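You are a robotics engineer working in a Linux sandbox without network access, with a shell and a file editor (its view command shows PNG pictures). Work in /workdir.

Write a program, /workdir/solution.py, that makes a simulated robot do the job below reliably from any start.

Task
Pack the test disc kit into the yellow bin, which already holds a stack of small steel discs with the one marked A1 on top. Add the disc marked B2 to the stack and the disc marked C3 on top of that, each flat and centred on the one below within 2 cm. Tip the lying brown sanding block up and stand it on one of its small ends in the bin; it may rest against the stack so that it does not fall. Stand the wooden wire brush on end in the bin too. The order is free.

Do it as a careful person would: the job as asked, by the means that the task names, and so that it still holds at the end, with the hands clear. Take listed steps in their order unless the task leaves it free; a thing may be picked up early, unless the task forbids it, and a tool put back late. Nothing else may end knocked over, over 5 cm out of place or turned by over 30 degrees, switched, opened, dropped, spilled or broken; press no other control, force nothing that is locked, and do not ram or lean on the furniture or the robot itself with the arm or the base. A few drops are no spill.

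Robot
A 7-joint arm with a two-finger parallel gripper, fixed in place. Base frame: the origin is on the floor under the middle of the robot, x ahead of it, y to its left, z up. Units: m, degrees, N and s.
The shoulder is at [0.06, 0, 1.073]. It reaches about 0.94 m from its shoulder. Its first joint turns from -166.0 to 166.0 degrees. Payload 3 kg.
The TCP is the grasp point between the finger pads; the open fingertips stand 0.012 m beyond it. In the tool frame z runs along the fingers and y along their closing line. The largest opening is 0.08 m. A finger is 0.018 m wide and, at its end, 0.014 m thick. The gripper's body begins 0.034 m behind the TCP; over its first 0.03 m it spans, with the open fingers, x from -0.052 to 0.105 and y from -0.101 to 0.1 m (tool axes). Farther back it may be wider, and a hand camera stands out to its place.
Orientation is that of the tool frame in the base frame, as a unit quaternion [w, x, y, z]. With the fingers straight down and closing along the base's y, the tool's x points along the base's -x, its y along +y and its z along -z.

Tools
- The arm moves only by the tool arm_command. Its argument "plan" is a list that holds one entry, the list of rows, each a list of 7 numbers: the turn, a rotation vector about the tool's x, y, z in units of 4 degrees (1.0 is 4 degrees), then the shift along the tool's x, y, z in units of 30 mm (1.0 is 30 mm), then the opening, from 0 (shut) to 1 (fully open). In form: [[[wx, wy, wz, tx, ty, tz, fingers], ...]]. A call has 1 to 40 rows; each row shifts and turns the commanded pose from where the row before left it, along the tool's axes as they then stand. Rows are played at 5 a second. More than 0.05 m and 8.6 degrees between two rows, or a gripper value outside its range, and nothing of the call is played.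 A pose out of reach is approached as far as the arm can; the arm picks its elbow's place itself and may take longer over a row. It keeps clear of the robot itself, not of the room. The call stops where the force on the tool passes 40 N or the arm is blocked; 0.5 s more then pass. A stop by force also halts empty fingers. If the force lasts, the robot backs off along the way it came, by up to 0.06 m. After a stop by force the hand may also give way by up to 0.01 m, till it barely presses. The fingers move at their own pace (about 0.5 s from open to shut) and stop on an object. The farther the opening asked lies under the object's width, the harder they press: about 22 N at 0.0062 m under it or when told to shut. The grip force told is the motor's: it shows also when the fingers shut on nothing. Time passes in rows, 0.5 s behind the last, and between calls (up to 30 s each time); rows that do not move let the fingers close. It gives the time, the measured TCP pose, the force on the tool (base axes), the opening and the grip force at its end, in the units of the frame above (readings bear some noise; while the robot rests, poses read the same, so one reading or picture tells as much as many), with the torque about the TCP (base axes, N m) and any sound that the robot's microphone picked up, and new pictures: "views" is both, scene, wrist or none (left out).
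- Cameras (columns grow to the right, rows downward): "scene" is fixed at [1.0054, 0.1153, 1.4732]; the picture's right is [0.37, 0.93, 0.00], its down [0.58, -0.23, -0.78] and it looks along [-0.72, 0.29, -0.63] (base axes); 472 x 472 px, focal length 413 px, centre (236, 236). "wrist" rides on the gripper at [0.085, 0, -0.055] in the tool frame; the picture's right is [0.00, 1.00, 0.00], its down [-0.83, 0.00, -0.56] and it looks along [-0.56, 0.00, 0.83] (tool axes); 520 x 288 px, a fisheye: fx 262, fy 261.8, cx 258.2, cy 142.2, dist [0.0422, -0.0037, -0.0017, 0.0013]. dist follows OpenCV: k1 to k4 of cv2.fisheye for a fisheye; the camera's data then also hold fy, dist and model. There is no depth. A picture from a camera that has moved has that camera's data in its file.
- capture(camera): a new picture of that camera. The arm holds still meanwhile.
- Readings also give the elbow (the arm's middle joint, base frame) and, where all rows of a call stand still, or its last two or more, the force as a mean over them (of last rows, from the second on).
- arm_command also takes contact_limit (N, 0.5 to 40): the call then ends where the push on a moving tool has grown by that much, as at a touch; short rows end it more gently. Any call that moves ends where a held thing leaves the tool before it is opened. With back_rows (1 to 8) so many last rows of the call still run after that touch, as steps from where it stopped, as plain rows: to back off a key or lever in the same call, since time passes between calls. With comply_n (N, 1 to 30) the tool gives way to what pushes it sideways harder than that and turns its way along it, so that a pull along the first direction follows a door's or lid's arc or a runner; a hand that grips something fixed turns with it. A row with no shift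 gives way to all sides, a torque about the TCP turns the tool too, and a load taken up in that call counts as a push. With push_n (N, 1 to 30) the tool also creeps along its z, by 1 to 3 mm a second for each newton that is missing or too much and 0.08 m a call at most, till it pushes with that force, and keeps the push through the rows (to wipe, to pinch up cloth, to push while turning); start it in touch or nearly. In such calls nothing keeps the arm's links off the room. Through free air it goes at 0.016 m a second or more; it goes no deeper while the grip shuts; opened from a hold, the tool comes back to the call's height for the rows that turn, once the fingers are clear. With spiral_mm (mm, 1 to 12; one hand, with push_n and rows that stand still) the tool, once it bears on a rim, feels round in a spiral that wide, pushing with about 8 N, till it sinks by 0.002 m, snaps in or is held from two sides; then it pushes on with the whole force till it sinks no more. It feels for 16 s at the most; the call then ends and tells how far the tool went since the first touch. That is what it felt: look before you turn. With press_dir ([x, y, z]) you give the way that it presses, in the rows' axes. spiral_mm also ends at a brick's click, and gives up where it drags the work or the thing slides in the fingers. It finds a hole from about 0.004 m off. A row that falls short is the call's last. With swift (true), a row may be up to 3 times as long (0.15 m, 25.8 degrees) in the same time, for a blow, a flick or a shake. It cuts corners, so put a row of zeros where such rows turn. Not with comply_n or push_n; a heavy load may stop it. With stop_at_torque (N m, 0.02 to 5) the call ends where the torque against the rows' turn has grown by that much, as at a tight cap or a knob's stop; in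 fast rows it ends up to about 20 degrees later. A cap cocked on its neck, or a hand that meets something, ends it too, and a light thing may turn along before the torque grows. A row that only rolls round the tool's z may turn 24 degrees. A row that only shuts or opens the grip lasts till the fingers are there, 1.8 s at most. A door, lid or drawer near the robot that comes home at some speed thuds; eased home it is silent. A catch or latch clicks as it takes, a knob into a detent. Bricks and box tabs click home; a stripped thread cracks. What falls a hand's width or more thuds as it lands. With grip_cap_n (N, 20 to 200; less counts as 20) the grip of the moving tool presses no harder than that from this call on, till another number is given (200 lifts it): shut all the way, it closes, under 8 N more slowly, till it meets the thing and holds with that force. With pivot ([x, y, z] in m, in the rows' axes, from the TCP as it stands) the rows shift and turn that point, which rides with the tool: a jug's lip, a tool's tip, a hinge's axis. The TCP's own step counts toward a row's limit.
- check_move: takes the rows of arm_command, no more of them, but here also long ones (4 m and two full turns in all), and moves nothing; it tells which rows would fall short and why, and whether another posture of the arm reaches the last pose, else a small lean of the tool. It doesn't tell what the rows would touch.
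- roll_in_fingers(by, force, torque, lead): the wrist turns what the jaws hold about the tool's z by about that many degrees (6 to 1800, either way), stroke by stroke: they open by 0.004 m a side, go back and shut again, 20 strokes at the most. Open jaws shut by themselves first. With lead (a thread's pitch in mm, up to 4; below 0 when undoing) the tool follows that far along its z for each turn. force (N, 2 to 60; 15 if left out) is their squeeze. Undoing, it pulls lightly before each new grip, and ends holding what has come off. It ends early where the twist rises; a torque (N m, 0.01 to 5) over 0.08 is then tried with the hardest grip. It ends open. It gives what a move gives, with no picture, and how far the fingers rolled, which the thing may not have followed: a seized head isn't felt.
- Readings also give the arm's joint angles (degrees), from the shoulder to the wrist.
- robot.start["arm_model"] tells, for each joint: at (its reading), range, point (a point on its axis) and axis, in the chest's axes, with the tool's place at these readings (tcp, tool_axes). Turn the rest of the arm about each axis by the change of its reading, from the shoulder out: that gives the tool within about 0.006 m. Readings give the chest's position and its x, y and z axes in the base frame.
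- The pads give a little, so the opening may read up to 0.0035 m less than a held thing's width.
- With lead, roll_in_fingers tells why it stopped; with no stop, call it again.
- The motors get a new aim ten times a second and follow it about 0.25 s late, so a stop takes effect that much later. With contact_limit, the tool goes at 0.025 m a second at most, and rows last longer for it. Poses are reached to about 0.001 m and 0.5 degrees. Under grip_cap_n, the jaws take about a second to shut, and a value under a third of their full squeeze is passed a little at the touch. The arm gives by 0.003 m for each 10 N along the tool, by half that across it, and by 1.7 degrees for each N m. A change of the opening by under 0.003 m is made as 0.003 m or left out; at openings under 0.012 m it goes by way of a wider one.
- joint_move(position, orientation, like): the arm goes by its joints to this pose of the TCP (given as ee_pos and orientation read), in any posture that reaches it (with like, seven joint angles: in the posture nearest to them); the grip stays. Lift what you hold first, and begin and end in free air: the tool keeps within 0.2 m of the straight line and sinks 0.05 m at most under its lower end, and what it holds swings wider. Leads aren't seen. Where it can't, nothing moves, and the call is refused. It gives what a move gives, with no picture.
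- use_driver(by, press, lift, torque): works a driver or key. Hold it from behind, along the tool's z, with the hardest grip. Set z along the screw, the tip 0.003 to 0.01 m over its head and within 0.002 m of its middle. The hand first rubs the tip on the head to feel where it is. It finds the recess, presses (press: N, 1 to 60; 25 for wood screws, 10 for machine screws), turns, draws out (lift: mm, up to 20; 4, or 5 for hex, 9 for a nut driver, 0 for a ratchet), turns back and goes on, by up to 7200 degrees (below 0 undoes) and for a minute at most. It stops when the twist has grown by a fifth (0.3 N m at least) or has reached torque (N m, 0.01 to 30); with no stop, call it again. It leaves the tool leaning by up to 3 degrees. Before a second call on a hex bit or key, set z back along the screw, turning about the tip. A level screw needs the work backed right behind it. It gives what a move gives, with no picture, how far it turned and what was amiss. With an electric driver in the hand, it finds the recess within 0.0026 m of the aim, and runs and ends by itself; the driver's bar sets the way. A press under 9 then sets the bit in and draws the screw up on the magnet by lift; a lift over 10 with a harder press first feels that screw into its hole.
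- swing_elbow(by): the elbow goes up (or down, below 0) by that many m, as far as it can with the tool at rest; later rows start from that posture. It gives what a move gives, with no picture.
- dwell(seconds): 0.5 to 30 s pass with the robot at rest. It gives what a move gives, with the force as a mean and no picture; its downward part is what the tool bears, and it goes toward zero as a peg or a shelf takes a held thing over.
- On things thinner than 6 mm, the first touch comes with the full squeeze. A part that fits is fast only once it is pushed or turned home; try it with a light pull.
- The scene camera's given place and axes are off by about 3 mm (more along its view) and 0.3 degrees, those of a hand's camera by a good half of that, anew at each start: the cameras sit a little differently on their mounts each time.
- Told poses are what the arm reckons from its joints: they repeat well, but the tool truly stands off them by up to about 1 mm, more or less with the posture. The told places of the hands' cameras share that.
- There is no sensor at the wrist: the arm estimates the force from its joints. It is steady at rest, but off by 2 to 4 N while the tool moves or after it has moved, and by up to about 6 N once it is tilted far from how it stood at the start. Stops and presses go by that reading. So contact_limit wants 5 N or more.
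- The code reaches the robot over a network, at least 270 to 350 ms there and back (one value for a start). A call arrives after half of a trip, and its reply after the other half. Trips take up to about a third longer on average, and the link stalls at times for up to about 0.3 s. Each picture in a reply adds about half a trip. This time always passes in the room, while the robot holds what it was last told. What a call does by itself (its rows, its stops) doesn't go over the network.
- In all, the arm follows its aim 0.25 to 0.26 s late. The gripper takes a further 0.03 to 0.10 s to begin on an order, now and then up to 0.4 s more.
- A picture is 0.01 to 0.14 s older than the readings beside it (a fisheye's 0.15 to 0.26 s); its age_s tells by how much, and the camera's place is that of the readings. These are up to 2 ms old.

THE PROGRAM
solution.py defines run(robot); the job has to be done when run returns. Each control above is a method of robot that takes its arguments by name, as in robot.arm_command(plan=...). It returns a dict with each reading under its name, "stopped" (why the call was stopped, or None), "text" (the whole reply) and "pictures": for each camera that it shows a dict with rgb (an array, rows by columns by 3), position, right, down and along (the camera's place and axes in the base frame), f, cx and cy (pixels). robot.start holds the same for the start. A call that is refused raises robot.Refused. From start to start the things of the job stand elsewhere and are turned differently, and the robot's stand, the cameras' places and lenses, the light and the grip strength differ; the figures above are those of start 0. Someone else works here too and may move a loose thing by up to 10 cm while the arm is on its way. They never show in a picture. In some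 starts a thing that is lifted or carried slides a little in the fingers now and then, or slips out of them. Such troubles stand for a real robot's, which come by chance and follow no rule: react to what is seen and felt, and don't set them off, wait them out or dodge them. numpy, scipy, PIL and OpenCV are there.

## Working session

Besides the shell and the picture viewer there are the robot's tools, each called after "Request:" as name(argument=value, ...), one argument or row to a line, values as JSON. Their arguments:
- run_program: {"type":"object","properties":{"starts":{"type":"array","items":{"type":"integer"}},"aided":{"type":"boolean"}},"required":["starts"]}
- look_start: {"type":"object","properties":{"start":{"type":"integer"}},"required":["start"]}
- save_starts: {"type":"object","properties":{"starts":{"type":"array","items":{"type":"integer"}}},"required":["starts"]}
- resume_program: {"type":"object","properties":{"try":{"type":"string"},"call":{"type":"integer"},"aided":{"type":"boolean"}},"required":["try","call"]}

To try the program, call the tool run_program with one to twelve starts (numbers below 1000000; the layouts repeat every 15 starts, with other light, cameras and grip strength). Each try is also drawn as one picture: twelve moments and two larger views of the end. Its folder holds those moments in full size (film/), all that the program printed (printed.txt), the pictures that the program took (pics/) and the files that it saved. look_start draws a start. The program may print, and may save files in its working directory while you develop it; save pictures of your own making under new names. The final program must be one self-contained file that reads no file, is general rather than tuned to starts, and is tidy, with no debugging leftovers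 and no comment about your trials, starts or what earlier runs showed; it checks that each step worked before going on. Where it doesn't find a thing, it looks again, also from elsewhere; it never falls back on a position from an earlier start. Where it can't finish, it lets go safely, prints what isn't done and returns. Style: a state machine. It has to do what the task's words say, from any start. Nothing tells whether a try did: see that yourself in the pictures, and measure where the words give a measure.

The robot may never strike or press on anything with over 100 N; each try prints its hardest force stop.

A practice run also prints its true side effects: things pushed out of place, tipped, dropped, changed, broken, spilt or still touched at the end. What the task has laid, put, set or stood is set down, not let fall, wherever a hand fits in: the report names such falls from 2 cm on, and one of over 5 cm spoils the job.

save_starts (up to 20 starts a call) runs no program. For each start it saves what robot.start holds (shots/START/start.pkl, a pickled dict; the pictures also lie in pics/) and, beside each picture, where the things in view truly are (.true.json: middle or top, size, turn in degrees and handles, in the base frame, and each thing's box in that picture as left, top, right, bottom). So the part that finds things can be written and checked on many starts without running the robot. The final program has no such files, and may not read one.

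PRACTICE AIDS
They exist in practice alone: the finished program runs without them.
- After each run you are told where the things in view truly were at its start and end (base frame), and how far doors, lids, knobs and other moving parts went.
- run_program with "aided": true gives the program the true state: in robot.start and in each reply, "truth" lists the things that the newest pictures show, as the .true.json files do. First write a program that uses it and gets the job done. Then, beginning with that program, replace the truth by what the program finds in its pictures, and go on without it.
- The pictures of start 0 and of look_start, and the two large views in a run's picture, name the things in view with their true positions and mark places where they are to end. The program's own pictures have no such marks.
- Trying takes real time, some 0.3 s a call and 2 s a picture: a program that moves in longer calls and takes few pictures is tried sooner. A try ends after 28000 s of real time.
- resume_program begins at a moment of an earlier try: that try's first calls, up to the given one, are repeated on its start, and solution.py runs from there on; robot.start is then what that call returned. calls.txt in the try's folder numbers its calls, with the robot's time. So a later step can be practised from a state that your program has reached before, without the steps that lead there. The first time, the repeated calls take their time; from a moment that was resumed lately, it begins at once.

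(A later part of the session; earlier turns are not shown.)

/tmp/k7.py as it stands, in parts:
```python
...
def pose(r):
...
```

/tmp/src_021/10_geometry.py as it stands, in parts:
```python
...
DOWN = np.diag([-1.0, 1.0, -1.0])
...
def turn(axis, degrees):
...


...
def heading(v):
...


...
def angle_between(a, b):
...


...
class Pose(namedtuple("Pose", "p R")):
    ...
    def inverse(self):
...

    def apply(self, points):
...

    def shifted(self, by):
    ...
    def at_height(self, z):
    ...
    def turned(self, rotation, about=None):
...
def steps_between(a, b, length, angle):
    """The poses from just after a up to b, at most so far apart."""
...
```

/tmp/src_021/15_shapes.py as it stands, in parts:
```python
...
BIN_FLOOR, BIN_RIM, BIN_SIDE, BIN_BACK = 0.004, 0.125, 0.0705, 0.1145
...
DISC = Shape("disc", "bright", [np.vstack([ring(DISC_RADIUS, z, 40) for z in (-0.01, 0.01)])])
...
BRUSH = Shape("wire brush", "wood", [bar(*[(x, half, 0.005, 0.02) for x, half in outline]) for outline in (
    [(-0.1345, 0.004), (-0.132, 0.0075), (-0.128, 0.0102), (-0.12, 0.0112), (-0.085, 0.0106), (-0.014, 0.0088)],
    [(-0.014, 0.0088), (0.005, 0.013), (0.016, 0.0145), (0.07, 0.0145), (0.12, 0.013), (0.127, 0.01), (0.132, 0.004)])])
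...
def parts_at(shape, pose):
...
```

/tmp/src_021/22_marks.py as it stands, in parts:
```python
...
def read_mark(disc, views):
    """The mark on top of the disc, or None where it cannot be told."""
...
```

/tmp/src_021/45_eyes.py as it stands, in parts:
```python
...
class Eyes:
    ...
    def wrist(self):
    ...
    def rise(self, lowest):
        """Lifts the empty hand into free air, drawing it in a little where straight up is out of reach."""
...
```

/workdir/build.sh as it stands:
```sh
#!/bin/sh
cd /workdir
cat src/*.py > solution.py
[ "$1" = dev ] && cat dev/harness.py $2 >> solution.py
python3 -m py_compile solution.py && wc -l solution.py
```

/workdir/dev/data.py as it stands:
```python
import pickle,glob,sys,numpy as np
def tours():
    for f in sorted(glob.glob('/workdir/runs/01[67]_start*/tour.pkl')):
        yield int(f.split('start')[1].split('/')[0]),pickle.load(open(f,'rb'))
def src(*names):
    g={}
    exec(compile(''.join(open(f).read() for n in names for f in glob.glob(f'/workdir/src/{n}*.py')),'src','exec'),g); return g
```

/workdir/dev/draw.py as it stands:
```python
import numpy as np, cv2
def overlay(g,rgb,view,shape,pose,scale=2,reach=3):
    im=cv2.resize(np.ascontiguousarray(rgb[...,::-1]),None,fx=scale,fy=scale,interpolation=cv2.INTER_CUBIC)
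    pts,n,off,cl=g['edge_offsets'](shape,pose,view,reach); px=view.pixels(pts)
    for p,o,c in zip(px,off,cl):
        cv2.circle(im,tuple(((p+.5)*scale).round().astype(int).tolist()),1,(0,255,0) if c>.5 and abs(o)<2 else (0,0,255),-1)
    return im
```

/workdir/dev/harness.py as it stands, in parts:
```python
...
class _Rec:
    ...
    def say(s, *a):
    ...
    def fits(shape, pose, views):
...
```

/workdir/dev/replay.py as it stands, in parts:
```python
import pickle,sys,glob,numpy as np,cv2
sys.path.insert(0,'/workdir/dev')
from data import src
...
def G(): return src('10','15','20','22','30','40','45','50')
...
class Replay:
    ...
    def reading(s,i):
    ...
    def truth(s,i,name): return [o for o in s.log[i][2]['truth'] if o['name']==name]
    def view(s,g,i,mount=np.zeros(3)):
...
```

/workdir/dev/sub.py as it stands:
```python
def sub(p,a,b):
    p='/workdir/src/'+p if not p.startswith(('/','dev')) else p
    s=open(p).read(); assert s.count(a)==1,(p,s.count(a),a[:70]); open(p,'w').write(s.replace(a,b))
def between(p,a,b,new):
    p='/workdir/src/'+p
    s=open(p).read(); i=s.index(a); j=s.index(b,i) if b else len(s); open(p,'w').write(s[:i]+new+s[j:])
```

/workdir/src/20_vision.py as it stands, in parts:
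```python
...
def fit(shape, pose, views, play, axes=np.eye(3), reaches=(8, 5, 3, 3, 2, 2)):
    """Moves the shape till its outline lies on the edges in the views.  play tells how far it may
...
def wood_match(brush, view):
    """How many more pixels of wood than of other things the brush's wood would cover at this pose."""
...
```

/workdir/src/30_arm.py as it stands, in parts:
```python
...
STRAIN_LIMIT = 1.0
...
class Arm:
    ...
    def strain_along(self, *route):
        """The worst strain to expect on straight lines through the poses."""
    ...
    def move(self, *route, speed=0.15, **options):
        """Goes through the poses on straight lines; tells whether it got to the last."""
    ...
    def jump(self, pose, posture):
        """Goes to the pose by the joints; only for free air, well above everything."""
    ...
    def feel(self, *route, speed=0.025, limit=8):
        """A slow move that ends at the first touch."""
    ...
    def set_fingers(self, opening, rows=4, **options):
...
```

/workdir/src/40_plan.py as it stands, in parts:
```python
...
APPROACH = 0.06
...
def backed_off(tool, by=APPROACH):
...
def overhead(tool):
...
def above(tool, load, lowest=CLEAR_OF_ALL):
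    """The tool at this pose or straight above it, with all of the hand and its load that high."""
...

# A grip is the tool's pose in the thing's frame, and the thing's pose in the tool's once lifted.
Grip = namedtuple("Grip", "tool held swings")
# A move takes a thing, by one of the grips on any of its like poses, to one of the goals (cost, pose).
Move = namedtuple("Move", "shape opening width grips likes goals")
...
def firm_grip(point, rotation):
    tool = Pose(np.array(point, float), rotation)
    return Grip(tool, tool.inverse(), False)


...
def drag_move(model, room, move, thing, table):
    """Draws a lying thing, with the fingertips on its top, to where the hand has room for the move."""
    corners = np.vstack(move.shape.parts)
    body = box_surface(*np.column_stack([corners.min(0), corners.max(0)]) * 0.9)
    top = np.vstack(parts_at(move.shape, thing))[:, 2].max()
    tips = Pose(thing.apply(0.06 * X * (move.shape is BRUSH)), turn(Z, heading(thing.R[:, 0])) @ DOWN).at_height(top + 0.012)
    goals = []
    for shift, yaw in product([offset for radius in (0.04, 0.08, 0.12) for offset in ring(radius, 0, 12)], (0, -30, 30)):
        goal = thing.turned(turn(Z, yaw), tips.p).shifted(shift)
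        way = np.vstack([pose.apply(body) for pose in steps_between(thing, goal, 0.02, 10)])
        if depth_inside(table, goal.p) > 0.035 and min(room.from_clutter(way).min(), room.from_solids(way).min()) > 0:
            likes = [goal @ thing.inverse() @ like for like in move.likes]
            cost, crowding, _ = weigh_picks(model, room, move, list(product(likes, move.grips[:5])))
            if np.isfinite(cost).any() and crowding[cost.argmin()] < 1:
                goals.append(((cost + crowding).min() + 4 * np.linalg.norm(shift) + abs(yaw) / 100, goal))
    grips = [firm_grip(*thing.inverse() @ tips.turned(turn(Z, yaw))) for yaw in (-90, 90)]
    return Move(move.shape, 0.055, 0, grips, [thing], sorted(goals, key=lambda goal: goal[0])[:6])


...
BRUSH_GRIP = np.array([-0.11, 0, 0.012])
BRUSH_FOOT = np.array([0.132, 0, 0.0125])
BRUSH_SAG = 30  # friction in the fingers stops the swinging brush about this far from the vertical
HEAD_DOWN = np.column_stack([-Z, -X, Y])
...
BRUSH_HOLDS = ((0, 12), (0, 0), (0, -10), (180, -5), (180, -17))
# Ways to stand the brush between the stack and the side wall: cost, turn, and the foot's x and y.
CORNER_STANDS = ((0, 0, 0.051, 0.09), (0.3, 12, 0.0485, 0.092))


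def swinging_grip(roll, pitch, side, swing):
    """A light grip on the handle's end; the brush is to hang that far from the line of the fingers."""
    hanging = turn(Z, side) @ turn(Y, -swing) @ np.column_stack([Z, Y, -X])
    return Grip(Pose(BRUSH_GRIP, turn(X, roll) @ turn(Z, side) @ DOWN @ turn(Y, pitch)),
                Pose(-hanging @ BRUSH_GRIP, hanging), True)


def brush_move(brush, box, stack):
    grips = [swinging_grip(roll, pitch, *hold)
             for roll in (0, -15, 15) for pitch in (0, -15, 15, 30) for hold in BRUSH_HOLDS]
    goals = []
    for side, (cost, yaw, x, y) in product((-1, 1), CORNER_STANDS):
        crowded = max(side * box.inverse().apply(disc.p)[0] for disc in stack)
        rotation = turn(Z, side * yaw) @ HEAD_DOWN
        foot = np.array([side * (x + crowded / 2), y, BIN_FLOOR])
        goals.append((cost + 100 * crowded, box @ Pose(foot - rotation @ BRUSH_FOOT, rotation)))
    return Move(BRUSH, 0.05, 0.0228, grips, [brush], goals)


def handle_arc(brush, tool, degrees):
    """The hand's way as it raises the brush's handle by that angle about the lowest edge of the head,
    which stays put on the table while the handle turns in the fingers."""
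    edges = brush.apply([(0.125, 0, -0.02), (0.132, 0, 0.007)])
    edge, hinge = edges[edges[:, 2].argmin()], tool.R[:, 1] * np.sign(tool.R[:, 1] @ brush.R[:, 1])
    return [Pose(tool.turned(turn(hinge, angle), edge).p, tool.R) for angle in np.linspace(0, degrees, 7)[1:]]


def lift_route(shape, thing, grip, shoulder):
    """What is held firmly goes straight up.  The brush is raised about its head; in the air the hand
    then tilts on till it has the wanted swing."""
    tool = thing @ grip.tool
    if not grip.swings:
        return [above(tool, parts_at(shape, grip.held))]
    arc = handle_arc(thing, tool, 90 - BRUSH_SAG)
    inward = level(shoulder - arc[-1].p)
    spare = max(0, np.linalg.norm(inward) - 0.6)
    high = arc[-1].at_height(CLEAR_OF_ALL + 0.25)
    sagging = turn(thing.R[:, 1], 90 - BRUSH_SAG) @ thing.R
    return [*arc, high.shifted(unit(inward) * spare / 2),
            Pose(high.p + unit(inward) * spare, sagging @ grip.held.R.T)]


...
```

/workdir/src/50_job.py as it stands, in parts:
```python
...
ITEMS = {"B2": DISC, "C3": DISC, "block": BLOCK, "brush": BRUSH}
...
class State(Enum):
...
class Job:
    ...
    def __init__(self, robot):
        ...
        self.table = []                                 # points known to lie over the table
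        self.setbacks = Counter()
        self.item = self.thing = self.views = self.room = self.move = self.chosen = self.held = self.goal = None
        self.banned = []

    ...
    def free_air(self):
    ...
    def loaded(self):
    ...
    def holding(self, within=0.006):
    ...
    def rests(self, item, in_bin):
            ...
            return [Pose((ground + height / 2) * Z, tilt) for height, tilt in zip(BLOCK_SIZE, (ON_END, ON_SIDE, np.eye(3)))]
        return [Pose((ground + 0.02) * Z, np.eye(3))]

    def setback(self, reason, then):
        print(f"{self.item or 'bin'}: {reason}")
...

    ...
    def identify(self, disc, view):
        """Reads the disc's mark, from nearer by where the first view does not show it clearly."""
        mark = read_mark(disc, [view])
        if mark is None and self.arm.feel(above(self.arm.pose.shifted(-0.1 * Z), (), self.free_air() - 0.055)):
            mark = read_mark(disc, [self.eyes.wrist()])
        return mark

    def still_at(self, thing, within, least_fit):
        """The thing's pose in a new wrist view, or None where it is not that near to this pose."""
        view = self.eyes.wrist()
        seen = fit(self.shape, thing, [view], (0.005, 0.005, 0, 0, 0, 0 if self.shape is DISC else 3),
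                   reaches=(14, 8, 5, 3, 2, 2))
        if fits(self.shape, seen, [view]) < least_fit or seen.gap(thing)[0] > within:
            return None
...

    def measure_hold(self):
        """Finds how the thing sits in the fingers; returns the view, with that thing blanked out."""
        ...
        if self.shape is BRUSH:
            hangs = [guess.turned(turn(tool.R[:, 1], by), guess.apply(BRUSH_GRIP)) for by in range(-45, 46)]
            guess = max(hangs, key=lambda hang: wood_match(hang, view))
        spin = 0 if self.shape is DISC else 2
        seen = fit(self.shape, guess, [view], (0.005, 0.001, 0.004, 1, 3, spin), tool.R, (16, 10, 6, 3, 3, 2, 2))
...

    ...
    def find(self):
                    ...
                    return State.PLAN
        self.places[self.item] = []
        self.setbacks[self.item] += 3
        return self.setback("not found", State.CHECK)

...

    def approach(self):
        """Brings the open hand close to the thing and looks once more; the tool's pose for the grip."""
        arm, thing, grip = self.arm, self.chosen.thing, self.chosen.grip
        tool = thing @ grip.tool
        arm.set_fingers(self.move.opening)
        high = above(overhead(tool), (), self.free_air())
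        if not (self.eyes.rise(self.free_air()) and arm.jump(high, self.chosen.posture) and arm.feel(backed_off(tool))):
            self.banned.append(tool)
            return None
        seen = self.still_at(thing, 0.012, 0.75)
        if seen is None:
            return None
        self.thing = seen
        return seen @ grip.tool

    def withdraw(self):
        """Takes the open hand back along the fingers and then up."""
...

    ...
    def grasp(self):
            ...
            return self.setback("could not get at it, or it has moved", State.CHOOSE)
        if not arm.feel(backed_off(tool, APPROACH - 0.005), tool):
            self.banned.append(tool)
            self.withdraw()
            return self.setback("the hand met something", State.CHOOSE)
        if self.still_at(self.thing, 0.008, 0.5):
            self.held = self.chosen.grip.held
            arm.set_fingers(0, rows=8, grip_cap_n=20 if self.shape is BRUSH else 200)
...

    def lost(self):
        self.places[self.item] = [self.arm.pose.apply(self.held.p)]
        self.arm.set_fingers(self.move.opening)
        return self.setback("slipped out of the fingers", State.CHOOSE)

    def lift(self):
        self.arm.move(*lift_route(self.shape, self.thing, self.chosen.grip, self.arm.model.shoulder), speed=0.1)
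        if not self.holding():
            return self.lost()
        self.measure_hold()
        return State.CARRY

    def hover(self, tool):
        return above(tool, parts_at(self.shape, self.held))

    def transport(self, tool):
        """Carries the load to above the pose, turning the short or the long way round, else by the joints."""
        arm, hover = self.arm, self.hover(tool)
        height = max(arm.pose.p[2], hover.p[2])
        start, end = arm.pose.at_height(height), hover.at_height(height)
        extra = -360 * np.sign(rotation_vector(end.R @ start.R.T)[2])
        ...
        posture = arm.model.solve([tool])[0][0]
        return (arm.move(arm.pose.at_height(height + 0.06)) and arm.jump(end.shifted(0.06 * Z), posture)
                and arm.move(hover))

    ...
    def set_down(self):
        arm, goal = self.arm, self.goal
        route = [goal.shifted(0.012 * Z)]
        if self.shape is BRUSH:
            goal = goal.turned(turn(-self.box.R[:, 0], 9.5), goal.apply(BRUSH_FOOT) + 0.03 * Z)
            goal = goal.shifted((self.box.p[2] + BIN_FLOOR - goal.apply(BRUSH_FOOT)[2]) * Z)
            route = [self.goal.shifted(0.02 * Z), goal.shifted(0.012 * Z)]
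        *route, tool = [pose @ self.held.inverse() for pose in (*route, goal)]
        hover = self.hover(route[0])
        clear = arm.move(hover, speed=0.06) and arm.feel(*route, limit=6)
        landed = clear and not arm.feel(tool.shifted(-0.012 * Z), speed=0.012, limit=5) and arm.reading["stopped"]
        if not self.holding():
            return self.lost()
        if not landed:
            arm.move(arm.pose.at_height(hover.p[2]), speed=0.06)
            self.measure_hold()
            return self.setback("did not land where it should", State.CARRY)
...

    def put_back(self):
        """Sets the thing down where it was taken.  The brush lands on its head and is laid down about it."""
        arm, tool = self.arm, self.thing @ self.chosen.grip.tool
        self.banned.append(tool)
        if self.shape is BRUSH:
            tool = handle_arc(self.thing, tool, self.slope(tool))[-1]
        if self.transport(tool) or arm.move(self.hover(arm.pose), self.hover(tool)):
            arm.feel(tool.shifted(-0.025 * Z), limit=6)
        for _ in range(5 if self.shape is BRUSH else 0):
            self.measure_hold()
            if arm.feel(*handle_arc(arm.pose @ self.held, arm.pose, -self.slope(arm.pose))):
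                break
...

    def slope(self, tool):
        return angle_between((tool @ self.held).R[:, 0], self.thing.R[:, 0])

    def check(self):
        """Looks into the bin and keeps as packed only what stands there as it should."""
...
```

View /workdir/runs/022_start124/film.png

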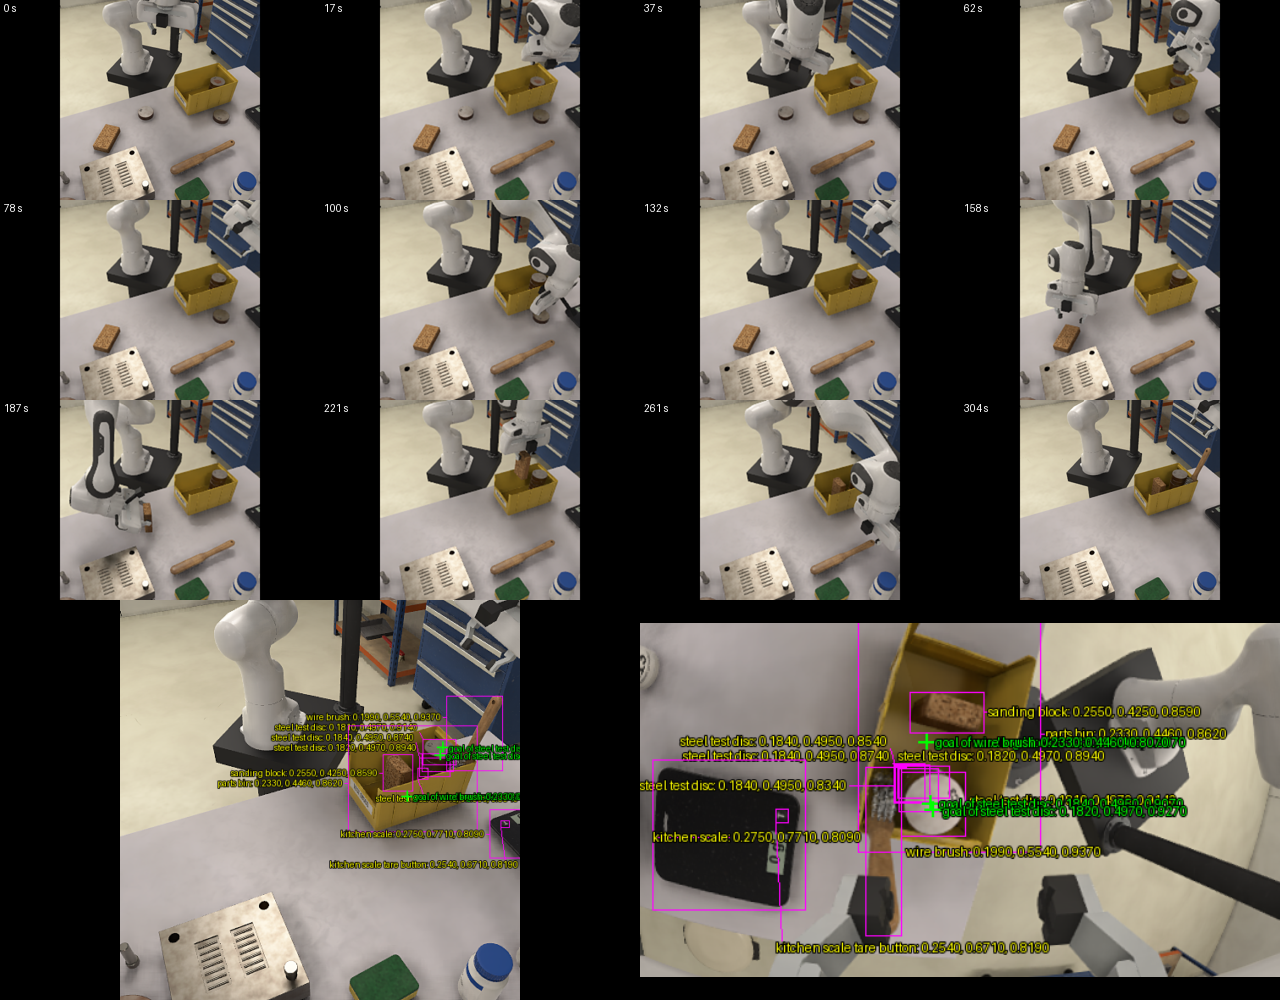

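```bash
cd /workdir; cp -r src /tmp/src_023; cat > /tmp/p1.py <<'EOF'
import sys; sys.path.insert(0,'/workdir/dev')
from sub import *
sub('40_plan.py','''# Ways to stand the brush between the stack and the side wall: cost, turn, and the foot's x and y.
CORNER_STANDS = ((0, 0, 0.051, 0.09), (0.3, 12, 0.0485, 0.092))
''','''# Ways to stand the brush between the stack and the side wall: cost, turn, and the foot's x and y.
CORNER_STANDS = ((0, 0, 0.051, 0.085), (0.3, 12, 0.0485, 0.087))
BRUSH_LEAN = 9.5  # toward the back wall, just short of touching it
''')
sub('40_plan.py','''        rotation = turn(Z, side * yaw) @ HEAD_DOWN
''','''        rotation = turn(X, -BRUSH_LEAN) @ turn(Z, side * yaw) @ HEAD_DOWN
''')
sub('50_job.py','''        arm, goal = self.arm, self.goal
        route = [goal.shifted(0.012 * Z)]
        if self.shape is BRUSH:
            goal = goal.turned(turn(-self.box.R[:, 0], 9.5), goal.apply(BRUSH_FOOT) + 0.03 * Z)
            goal = goal.shifted((self.box.p[2] + BIN_FLOOR - goal.apply(BRUSH_FOOT)[2]) * Z)
            route = [self.goal.shifted(0.02 * Z), goal.shifted(0.012 * Z)]
        *route, tool = [pose @ self.held.inverse() for pose in (*route, goal)]
        hover = self.hover(route[0])
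        clear = arm.move(hover, speed=0.06) and arm.feel(*route, limit=6)
        landed = clear and not arm.feel(tool.shifted(-0.012 * Z), speed=0.012, limit=5) and arm.reading["stopped"]
''','''        arm, goal, tool = self.arm, self.goal, self.goal @ self.held.inverse()
        hover, doubt = self.hover(tool), (0.025 if self.shape is BRUSH else 0.012) * Z
        clear = arm.move(hover, speed=0.06) and arm.feel(tool.shifted(doubt), limit=6)
        landed = clear and not arm.feel(tool.shifted(-doubt), speed=0.012, limit=5) and arm.reading["stopped"]
''')
sub('50_job.py','''            arm.move(arm.pose.at_height(hover.p[2]), speed=0.06)
''','''            arm.move(hover, speed=0.06)
''')
sub('50_job.py','''        self.measure_hold()
        return State.CARRY

    def hover(self, tool):
        return above(tool, parts_at(self.shape, self.held))
''','''        self.measure_hold()
        if grip.swings:
            hanging = (arm.pose @ self.held).R
            tilted = Pose(arm.pose.p, hanging @ grip.held.R.T)
            if angle_between(hanging[:, 0], -Z) > BRUSH_SAG + 8 and arm.strain_along(tilted) < STRAIN_LIMIT:
                arm.move(tilted)
                self.measure_hold()
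        return State.CARRY
''')
sub('50_job.py','''    def lift(self):
        self.arm.move(*lift_route(self.shape, self.thing, self.chosen.grip, self.arm.model.shoulder), speed=0.1)
''','''    def lift(self):
        """Where the brush has swung less than planned, the hand tilts on by the rest."""
        arm, grip = self.arm, self.chosen.grip
        arm.move(*lift_route(self.shape, self.thing, grip, arm.model.shoulder), speed=0.1)
''')
sub('50_job.py','''    def setback(self, reason, then):''','''    def hover(self, tool):
        return above(tool, parts_at(self.shape, self.held))

    def slope(self, tool):
        """How steeply the brush would hang from the tool at this pose."""
        return angle_between((tool @ self.held).R[:, 0], self.thing.R[:, 0])

    def setback(self, reason, then):''')
sub('50_job.py','''    def slope(self, tool):
        return angle_between((tool @ self.held).R[:, 0], self.thing.R[:, 0])

''','')
sub('50_job.py','''        if self.transport(tool) or arm.move(self.hover(arm.pose), self.hover(tool)):
            arm.feel(tool.shifted(-0.025 * Z), limit=6)
''','''        if not (self.transport(tool) or arm.move(self.hover(arm.pose), self.hover(tool))):
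            return self.setback("could not be carried back", State.FINISH)
        arm.feel(tool.shifted(-0.025 * Z), limit=6)
''')
sub('50_job.py','''            hangs = [guess.turned(turn(tool.R[:, 1], by), guess.apply(BRUSH_GRIP)) for by in range(-45, 46)]
            guess = max(hangs, key=lambda hang: wood_match(hang, view))
''','''            swings = [turn(tool.R[:, 1], by) @ guess.R for by in range(-45, 46)]
            guess = max([Pose(tool.p - R @ BRUSH_GRIP, R) for R in swings], key=lambda hang: wood_match(hang, view))
''')
sub('50_job.py','''        view = self.eyes.wrist()
        seen = fit(self.shape, thing, [view], (0.005, 0.005, 0, 0, 0, 0 if self.shape is DISC else 3),
                   reaches=(14, 8, 5, 3, 2, 2))
''','''        view = self.eyes.wrist()
        play = (0.0007 if self.shape is BRUSH else 0.005, 0.005, 0, 0, 0, 0 if self.shape is DISC else 3)
        seen = fit(self.shape, thing, [view], play, turn(Z, heading(thing.R[:, 0])), (14, 8, 5, 3, 2, 2))
''')
EOF
python /tmp/p1.py; cat > /tmp/t1.py <<'EOF'
import sys; sys.path.insert(0,'/workdir/dev')
from replay import *
import re
g=G(); globals().update({k:g[k] for k in 'Pose turn X Y Z BRUSH fit fits heading'.split()})
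for run in ['023_start6','023_start2','023_start3','023_start13','023_start4','023_start9','023_start11']:
    r=Replay(run); tr=open(f'/workdir/runs/{run}/trace.txt').read()
    mount=np.array(re.search(r'mount \[(.*?)\]',tr)[1].split(),float)/1000
    n=0
    for i,(name,k,x) in enumerate(r.log):
        if name!='capture' or k['camera']!='wrist': continue
        rd=r.reading(i)
        if not (0.04<rd['gripper_width']<0.052 and rd['ee_pos'][2]<0.92): continue
        t=r.truth(i,'wire brush')
        if not t: continue
        n+=1
        if n>5: break
        t=t[0]; v=r.view(g,i,mount)
        best=None
        for flip in (0,180):
            P=Pose(np.array(t['centre']),turn(Z,t['yaw']+flip))
            d=np.linalg.norm(P.apply([-.11,0,0])[:2]-rd['ee_pos'][:2])
            if best is None or d<best[0]: best=d,P
        P=best[1]; out=[]
        for al in (0.005,0.0007):
          o=[]
          for dx,dy in ((0,0),(0.002,.002),(.01,0),(-.01,0),(.03,0),(-.03,0),(0,.01)):
            Q=P.shifted(P.R@[dx,dy,0])
            s=fit(BRUSH,Q,[v],(al,.005,0,0,0,3),P.R,(14,8,5,3,2,2)); e=(P.inverse()@s).apply([-.11,0,0])-[-.11,0,0]
            o.append('%.2f(%3.0f,%3.0f)'%(fits(BRUSH,s,[v]),1000*e[0],1000*e[1]))
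          print(run,i,'z%.2f'%rd['ee_pos'][2],al,*o)
EOF
python /tmp/t1.py
```

```text
023_start6 20 z0.89 0.005 0.93( -2, -0) 0.94( -1, -0) 0.95(  1, -0) 0.91( -5, -0) 0.89( 19, -0) 0.75(-26,  0) 0.94( -1, -0)
023_start6 20 z0.89 0.0007 0.94( -0, -0) 0.95(  2, -0) 0.92( 10, -0) 0.87(-10, -0) 0.89( 30, -0) 0.72(-30,  0) 0.94( -0, -0)
023_start6 33 z0.89 0.005 0.84( -2, -0) 0.84( -2, -0) 0.84( -1, -0) 0.81( -7, -0) 0.87( 10, -0) 0.75(-20, -0) 0.37( -2, -0)
023_start6 33 z0.89 0.0007 0.85( -0, -0) 0.86(  2, -0) 0.86( 10, -0) 0.79(-10, -0) 0.85( 30, -0) 0.71(-30, -0) 0.38(  1,  0)
023_start6 35 z0.83 0.005 0.77(-13, -0) 0.77(-13, -0) 0.76(-11, -0) 0.78(-15, -0) 0.73( -7, -0) 0.78(-16, -0) 0.16(  4,  9)
023_start6 35 z0.83 0.0007 0.66( -1, -0) 0.63(  1, -0) 0.51(  8, -0) 0.75(-10, -0) 0.61( 29,  1) 0.67(-29,  0) 0.15(  0,  9)
023_start6 49 z0.89 0.005 0.84( -2, -0) 0.84( -2, -0) 0.85( -1, -0) 0.83( -5, -0) 0.89( 13, -0) 0.75(-19, -0) 0.10(  7, 10)
023_start6 49 z0.89 0.0007 0.85( -0, -0) 0.86(  2, -0) 0.87( 10, -0) 0.79(-10, -0) 0.85( 30, -0) 0.70(-30, -0) 0.37(  1, -0)
023_start6 51 z0.83 0.005 0.78(-14, -0) 0.78(-14, -0) 0.77(-12, -0) 0.78(-15, -0) 0.74( -8, -0) 0.79(-17, -0) 0.16(  4,  8)
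023_start6 51 z0.83 0.0007 0.66( -1, -0) 0.61(  1, -0) 0.60(  8, -0) 0.76(-11, -0) 0.66( 29,  1) 0.70(-29,  0) 0.17( -0,  8)
023_start2 38 z0.89 0.005 1.00( -3, -0) 1.00( -3, -0) 1.00( -2, -0) 1.00( -3, -0) 0.90( 12, -0) 0.79(-21, -0) 1.00( -2, -0)
023_start2 38 z0.89 0.0007 1.00( -1, -0) 1.00(  1, -0) 0.91( 10, -0) 0.88(-10, -0) 0.84( 30, -0) 0.74(-30, -0) 1.00( -1, -0)
023_start2 40 z0.83 0.005 1.00( -7, -1) 1.00( -7, -1) 1.00( -7, -1) 0.99( -7, -1) 1.00( -6, -1) 0.98(-17, -1) 0.24(  6,  4)
023_start2 40 z0.83 0.0007 1.00( -4, -1) 1.00( -3, -1) 0.96(  1, -1) 1.00(-10, -1) 0.60( 29, -0) 0.90(-29, -1) 0.24(  3,  8)
023_start3 20 z0.89 0.005 1.00( -1, -0) 1.00( -1, -0) 1.00( -0, -0) 1.00( -2, -0) 1.00(  2, -0) 0.86(-15, -0) 1.00( -1, -0)
023_start3 20 z0.89 0.0007 1.00( -0, -0) 1.00(  1, -0) 0.89( 10, -0) 0.92(-10, -0) 0.85( 30, -0) 0.72(-30, -0) 1.00( -0, -0)
023_start3 22 z0.83 0.005 0.93( -8,  0) 0.90(-11,  0) 0.87(-12,  0) 0.93( -9,  0) 0.93( -8,  0) 0.71(-20,  0) 0.91( -7,  0)
023_start3 22 z0.83 0.0007 0.86( -1,  0) 0.85( -0,  0) 0.70(  6,  0) 0.92(-10,  0) 0.51( 30,  1) 0.52(-29,  1) 0.85( -1,  0)
023_start13 20 z0.89 0.005 1.00( -2, -1) 1.00( -2, -2) 1.00( -2, -2) 1.00( -3, -1) 0.88( 11, -2) 0.77(-23, -1) 1.00( -2, -2)
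023_start13 20 z0.89 0.0007 1.00( -1, -2) 1.00(  1, -2) 0.88( 10, -2) 0.87(-10, -1) 0.84( 30, -2) 0.75(-30, -1) 1.00( -1, -2)
023_start13 22 z0.83 0.005 1.00( -4, -2) 1.00( -4, -2) 1.00( -4, -2) 1.00( -5, -1) 0.96(  2, -1) 0.94(-20, -1) 1.00( -4, -2)
023_start13 22 z0.83 0.0007 1.00( -2, -2) 1.00( -1, -2) 1.00(  2, -2) 0.96(-10, -1) 0.61( 29, -1) 0.86(-29, -1) 0.98( -2, -2)
023_start4 74 z0.89 0.005 1.00( -0,  1) 1.00( -0,  1) 1.00(  0,  1) 1.00( -0,  1) 0.83( 24,  1) 0.69(-22,  1) 1.00( -0,  1)
023_start4 74 z0.89 0.0007 1.00( -0,  1) 1.00(  1,  1) 0.86( 10,  1) 0.80(-10,  1) 0.78( 30,  1) 0.61(-30,  1) 1.00( -0,  1)
023_start4 76 z0.83 0.005 0.94(  1,  1) 0.94(  1,  1) 0.95(  1,  1) 0.93(  1,  1) 0.59( 36,  1) 0.35(-27,  1) 0.09(  2,  8)
023_start4 76 z0.83 0.0007 0.91(  1,  1) 0.96(  2,  1) 0.50( 10,  1) 0.53(-10,  1) 0.45( 30,  1) 0.33(-30,  1) 0.07( -0, 11)
023_start9 44 z0.89 0.005 1.00(  1, -0) 1.00(  1, -0) 1.00(  1, -0) 1.00(  1, -0) 0.83( 25, -0) 0.66(-24, -0) 1.00(  1, -0)
023_start9 44 z0.89 0.0007 1.00(  0, -0) 1.00(  1, -0) 0.86( 10, -0) 0.78(-10, -0) 0.77( 30, -0) 0.61(-30, -0) 1.00(  0, -0)
023_start9 46 z0.83 0.005 0.93(  2, -0) 0.93(  2, -0) 0.94(  3, -0) 0.92(  2, -0) 0.58( 27, -0) 0.34(-27,  0) 0.11(  0,  9)
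023_start9 46 z0.83 0.0007 0.85(  1, -0) 0.92(  2, -0) 0.56( 10, -0) 0.48(-10, -0) 0.53( 30, -0) 0.32(-30,  0) 0.11(  0,  9)
023_start11 20 z0.89 0.005 1.00(  1,  1) 1.00(  1,  1) 1.00(  1,  1) 1.00(  1,  1) 0.85( 23,  1) 0.64(-26,  1) 1.00(  1,  1)
023_start11 20 z0.89 0.0007 1.00(  1,  1) 1.00(  2,  1) 0.87( 10,  1) 0.79(-10,  1) 0.80( 30,  0) 0.61(-30,  1) 1.00(  1,  1)
023_start11 22 z0.83 0.005 0.97(  2,  1) 0.97(  2,  1) 0.98(  2,  1) 0.96(  2,  1) 0.66( 35,  0) 0.39(-28,  1) 0.38(  4,  3)
023_start11 22 z0.83 0.0007 0.91(  1,  1) 0.98(  2,  1) 0.56( 10,  1) 0.53(-10,  1) 0.58( 30,  1) 0.37(-30,  0) 0.09(  0,  9)
023_start11 54 z0.88 0.005 1.00( -2,  2) 1.00( -2,  2) 1.00( -1,  2) 1.00( -2,  2) 0.90(  7,  2) 0.87(-20,  2) 1.00( -2,  2)
023_start11 54 z0.88 0.0007 1.00( -1,  2) 1.00(  1,  2) 0.90( 10,  2) 0.91(-10,  2) 0.83( 30,  2) 0.83(-30,  2) 1.00( -1,  2)
023_start11 67 z0.89 0.005 1.00(  0,  1) 1.00(  0,  1) 1.00(  0,  1) 1.00(  0,  1) 0.85( 24,  1) 0.63(-37,  2) 1.00(  0,  1)
023_start11 67 z0.89 0.0007 1.00(  0,  1) 1.00(  1,  1) 0.87( 10,  1) 0.80(-10,  1) 0.79( 30,  1) 0.62(-30,  1) 1.00(  0,  1)
023_start11 69 z0.83 0.005 0.99(  1,  1) 1.00(  2,  1) 1.00(  2,  1) 0.67( -5,  1) 0.72( 36,  1) 0.37(-27,  1) 1.00(  2,  1)
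023_start11 69 z0.83 0.0007 0.94(  1,  1) 1.00(  2,  1) 0.55( 10,  1) 0.59(-10,  1) 0.55( 30,  1) 0.35(-30,  2) 0.12(  0,  9)
```

```bash
cd /workdir; cat > /tmp/p2.py <<'EOF'
import sys; sys.path.insert(0,'/workdir/dev')
from sub import *
sub('50_job.py','''        play = (0.0007 if self.shape is BRUSH else 0.005, 0.005, 0, 0, 0, 0 if self.shape is DISC else 3)
        seen = fit(self.shape, thing, [view], play, turn(Z, heading(thing.R[:, 0])), (14, 8, 5, 3, 2, 2))
''','''        play = (0.005, 0.005, 0, 0, 0, 0 if self.shape is DISC else 3)
        seen = fit(self.shape, thing, [view], play, reaches=(14, 8, 5, 3, 2, 2))
''')
between('50_job.py','    def approach(self):','    def withdraw(self):','''    def approach(self):
        """Brings the open hand close to the thing and looks once more; the tool's pose for the grip.
        No pose of the hand is tried twice on a thing that stays where it is."""
        arm, thing, grip = self.arm, self.chosen.thing, self.chosen.grip
        tool = thing @ grip.tool
        self.banned.append(tool)
        arm.set_fingers(self.move.opening)
        high = above(overhead(tool), (), self.free_air())
        arrived = self.eyes.rise(self.free_air()) and arm.jump(high, self.chosen.posture) and arm.feel(backed_off(tool))
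        seen = arrived and self.still_at(thing, 0.012, 0.75)
        if not seen:
            return None
        self.thing = seen
        return seen @ grip.tool

''')
sub('50_job.py','''        if not arm.feel(backed_off(tool, APPROACH - 0.005), tool):
            self.banned.append(tool)
            self.withdraw()
''','''        if not arm.feel(backed_off(tool, APPROACH - 0.005), tool):
            self.withdraw()
''')
sub('50_job.py','''        if self.still_at(self.thing, 0.008, 0.5):
            self.held''','''        if self.still_at(self.thing, 0.018 if self.shape is BRUSH else 0.008, 0.5):
            self.held''')
sub('50_job.py','''        self.banned.append(tool)
        if self.shape is BRUSH:
            tool = handle_arc''','''        if self.shape is BRUSH:
            tool = handle_arc''')
EOF
python /tmp/p2.py; grep -n "banned" src/*.py
```

```text
src/40_plan.py:270:def make_plan(model, room, move, banned=()):
src/40_plan.py:273:             if not any((thing @ grip.tool).gap(tool)[0] < 0.01 and (thing @ grip.tool).gap(tool)[1] < 25 for tool in banned)]
src/50_job.py:41:        self.banned = []
src/50_job.py:211:            self.item, self.banned = item, []
src/50_job.py:245:        self.chosen = make_plan(self.arm.model, self.room, self.move, self.banned)
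src/50_job.py:256:        self.banned = []
src/50_job.py:274:        self.banned.append(tool)
src/50_job.py:391:        self.places[self.item], self.banned = [goal.p], []
```

```bash
cd /workdir; cat > dev/slides.py <<'EOF'
import sys; sys.path.insert(0,'/workdir/dev')
from replay import *
from scipy.spatial.transform import Rotation
for f in sorted(sum([glob.glob(f'/workdir/runs/{a}_*/rec.pkl') for a in sys.argv[1:]],[])):
    run=f.split('/')[-2]; r=Replay(run); shut=False; holds=[]; last=None
    for i,(n,k,x) in enumerate(r.log):
        if isinstance(x,str): continue
        rd=r.reading(i); w,a,b,c=rd['orientation']; R=Rotation.from_quat([a,b,c,w]).as_matrix(); p=np.array(rd['ee_pos'])
        if n=='arm_command':
            s=k['plan'][0][-1][6]==0
            if s and not shut:
                holds.append([]); name={68:'steel test disc',62:'sanding block',30:'sanding block',23:'wire brush'}[min((68,62,30,23),key=lambda v:abs(v-1000*rd['gripper_width']))]
                if last:
                    o=min([o for o in last if o['name']==name] or [None],key=lambda o:o and np.linalg.norm(o['centre']-p))
                    if o: holds[-1].append((name,R.T@(o['centre']-p)))
            shut=s
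        if n=='capture' and x.get('truth'):
            last=x['truth']
            if shut:
                o=min([o for o in last if o['name']==name] or [None],key=lambda o:o and np.linalg.norm(o['centre']-p))
                if o: holds[-1].append((name,R.T@(o['centre']-p)))
    for h in holds:
        if len(h)>1:
            d=[np.round(1000*(b[1]-a[1])).astype(int).tolist() for a,b in zip(h,h[1:])]
            if h[0][0]=='wire brush': d=d[1:]
            if d and np.abs(d).max()>2: print(run,h[0][0],d)
EOF
python dev/slides.py 018 019 020 021 023 2>&1 | cut -c1-150 | head -60
```

```text
019_start4 wire brush [[12, 0, 0]]
020_start2 wire brush [[3, -1, 1]]
020_start4 wire brush [[12, -1, 0]]
021_start107 wire brush [[3, 0, 0], [0, 1, 0], [0, 0, 0], [-1, -1, -1], [0, 0, 0], [0, 1, -1], [-1, 0, 1], [0, 0, 0], [1, 0, 0], [-1, 0, 0], [0, 1, 0]
021_start108 wire brush [[4, 1, -1]]
021_start116 wire brush [[3, 0, 0]]
023_start9 wire brush [[0, -1, 0], [0, 0, 0], [0, 0, -1], [1, 0, 1], [0, 0, 0], [0, 1, -1], [0, 0, 1], [1, -1, 0], [0, 1, 0], [-16, 0, -5], [-6, -1, -
```

```bash
cd /workdir; cat > /tmp/p3.py <<'EOF'
import sys; sys.path.insert(0,'/workdir/dev')
from sub import *
sub('40_plan.py','''# A grip is the tool's pose in the thing's frame, and the thing's pose in the tool's once lifted.
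Grip = namedtuple("Grip", "tool held swings")''','''# A grip is the tool's pose in the thing's frame, the thing's pose in the tool's once lifted, and
# the way that the thing swings about the tool's y (1 or -1; 0 where it is held firmly).
Grip = namedtuple("Grip", "tool held swings")''')
sub('40_plan.py','return Grip(tool, tool.inverse(), False)','return Grip(tool, tool.inverse(), 0)')
between('40_plan.py','def swinging_grip(','    goals = []\n    for side, (cost','''def swinging_grip(upright, roll, pitch, side, swing):
    """A light grip on the handle's end; the brush is to hang that far from the line of the fingers."""
    hanging = turn(Z, side) @ turn(Y, -swing) @ np.column_stack([Z, Y, -X]) @ upright.T
    return Grip(Pose(BRUSH_GRIP, upright @ turn(X, roll) @ turn(Z, side) @ DOWN @ turn(Y, pitch)),
                Pose(-hanging @ BRUSH_GRIP, hanging), -1 if side else 1)


def brush_move(brush, box, stack):
    quarters = round(np.degrees(np.arctan2(brush.R[2, 1], brush.R[2, 2])) / 90)
    grips = [swinging_grip(turn(X, -90 * quarters), roll, pitch, *hold)
             for roll in (0, -15, 15) for pitch in (0, -15, 15, 30) for hold in BRUSH_HOLDS]
''')
sub('40_plan.py','return Move(BRUSH, 0.05, 0.0228, grips, [brush], goals)','return Move(BRUSH, 0.05, 0.015 if quarters % 2 else 0.0228, grips, [brush], goals)')
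between('40_plan.py','def handle_arc(','def lift_route','''def handle_arc(brush, tool, grip, degrees):
    """The hand's way as it raises the brush's handle by that angle about the lowest edge of the head,
    which stays put on the table while the handle turns in the fingers."""
    edges = brush.apply([(0.125, 0, -0.02), (0.13, 0, 0.02), (0.125, -0.012, 0.012), (0.125, 0.012, 0.012)])
    edge, hinge = edges[edges[:, 2].argmin()], grip.swings * tool.R[:, 1]
    return [Pose(tool.turned(turn(hinge, angle), edge).p, tool.R) for angle in np.linspace(0, degrees, 7)[1:]]


''')
sub('40_plan.py','arc = handle_arc(thing, tool, 90 - BRUSH_SAG)','arc = handle_arc(thing, tool, grip, 90 - BRUSH_SAG)')
sub('40_plan.py','sagging = turn(thing.R[:, 1], 90 - BRUSH_SAG) @ thing.R','sagging = turn(np.cross(Z, thing.R[:, 0]), 90 - BRUSH_SAG) @ thing.R')
sub('50_job.py','''        arm, tool = self.arm, self.thing @ self.chosen.grip.tool
        if self.shape is BRUSH:
            tool = handle_arc(self.thing, tool, self.slope(tool))[-1]''','''        arm, grip = self.arm, self.chosen.grip
        tool = self.thing @ grip.tool
        if grip.swings:
            tool = handle_arc(self.thing, tool, grip, self.slope(tool))[-1]''')
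sub('50_job.py','''        for _ in range(5 if self.shape is BRUSH else 0):''','''        for _ in range(5 if grip.swings else 0):''')
sub('50_job.py','handle_arc(arm.pose @ self.held, arm.pose, -self.slope(arm.pose))','handle_arc(arm.pose @ self.held, arm.pose, grip, -self.slope(arm.pose))')
sub('50_job.py','''        return [Pose((ground + 0.02) * Z, np.eye(3))]
''','''        rolls = ((0.0145, -90), (0.0145, 90), (0.02, 180)) * (item in self.mislaid) + ((0.02, 0),)
        return [Pose((ground + height) * Z, turn(X, roll)) for height, roll in rolls]
''')
sub('50_job.py','''        self.setbacks = Counter()
''','''        self.mislaid = set()                            # items that may lie any side up
        self.setbacks = Counter()
''')
sub('50_job.py','''            mark = read_mark(disc, [self.eyes.wrist()])
        return mark
''','''            mark = read_mark(disc, [self.eyes.wrist()])
        return self.item if mark is None and self.item in self.mislaid else mark
''')
sub('50_job.py','''        """Reads the disc's mark, from nearer by where the first view does not show it clearly."""''','''        """Reads the disc's mark, from nearer by where the first view does not show it clearly.
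        A disc that shows none is the one that is missing."""''')
sub('50_job.py','''        self.places[self.item] = []
        self.setbacks''','''        self.places[self.item] = []
        self.mislaid.add(self.item)
        self.setbacks''')
sub('50_job.py','''        self.places[self.item] = [self.arm.pose.apply(self.held.p)]
''','''        self.places[self.item] = [self.arm.pose.apply(self.held.p)]
        self.mislaid.add(self.item)
''')
sub('50_job.py','''        return (arm.move(arm.pose.at_height(height + 0.06)) and arm.jump(end.shifted(0.06 * Z), posture)
                and arm.move(hover))''','''        return (self.holding() and arm.move(arm.pose.at_height(height + 0.06))
                and arm.jump(end.shifted(0.06 * Z), posture) and arm.move(hover))''')
EOF
python /tmp/p3.py; cat > dev/x2.py <<'EOF'


def experiment(job, layout, rec):
    """drops: (item, state, share of the route) per layout"""
    todo = {0: [('B2', 'lift', 0.3), ('C3', 'lift', 1.0)], 1: [('B2', 'carry', 0.4), ('block', 'lift', 1.0)],
            2: [('brush', 'lift', 0.45)], 3: [('brush', 'lift', 1.0)], 4: [('brush', 'carry', 0.3)],
            5: [('block', 'carry', 0.5), ('brush', 'lift', 0.7)], 6: [], 9: [], 8: [('brush', 'lift', 0.3)],
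            10: [('brush', 'lift', 0.85)], 13: [('brush', 'carry', 0.15)]}.get(layout, [])
    global BRUSH_HOLDS
    keep = {t[0] for t in todo} or {'brush'}
    if 'C3' in keep: keep.add('B2')
    for k in ITEMS:
        if k not in keep: job.setbacks[k] = 99
    if layout == 6: BRUSH_HOLDS = BRUSH_HOLDS[3:]
    arm, move0, now = job.arm, job.arm.move, [None]
    step0 = job.step
    def step(state):
        now[0] = state.name.lower(); return step0(state)
    job.step = step
    def move(*route, **k):
        if not (todo and todo[0][:2] == (job.item, now[0]) and job.loaded()): return move0(*route, **k)
        share = todo.pop(0)[2]; poses, last = [], arm.pose
        for goal in route:
            poses += steps_between(last, goal, 0.01, 3); last = goal
        move0(*poses[:max(1, int(share * len(poses)))][::-2][::-1], **k)
        rec.say('DROP at', np.round(arm.pose.p, 3))
        arm.set_fingers(min(0.08, arm.width + 0.012), rows=5); arm.set_fingers(0)
        arm.reading = dict(arm.reading, stopped='left')
        return False
    arm.move = move
EOF
./build.sh dev dev/x2.py; python - <<'EOF'
import re
s=open('/workdir/dev/harness.py').read()
EOF
cd /workdir; OMP_NUM_THREADS=1 timeout 500 python dev/mc.py brush 40 0
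```

```text
1509 solution.py
2 crowd 0.0 drag gap 0.203 r 0.79 yaw -156 bin r 0.59 yaw -62
6 crowd 0.0 drag gap 0.166 r 0.81 yaw 177 bin r 0.53 yaw 146
15 NONE NO DRAG gap 0.220 r 0.82 yaw -124 bin r 0.58 yaw 145
brush none 1 of 40 cost [0.66 1.74 2.8 ] 1.8s each
```

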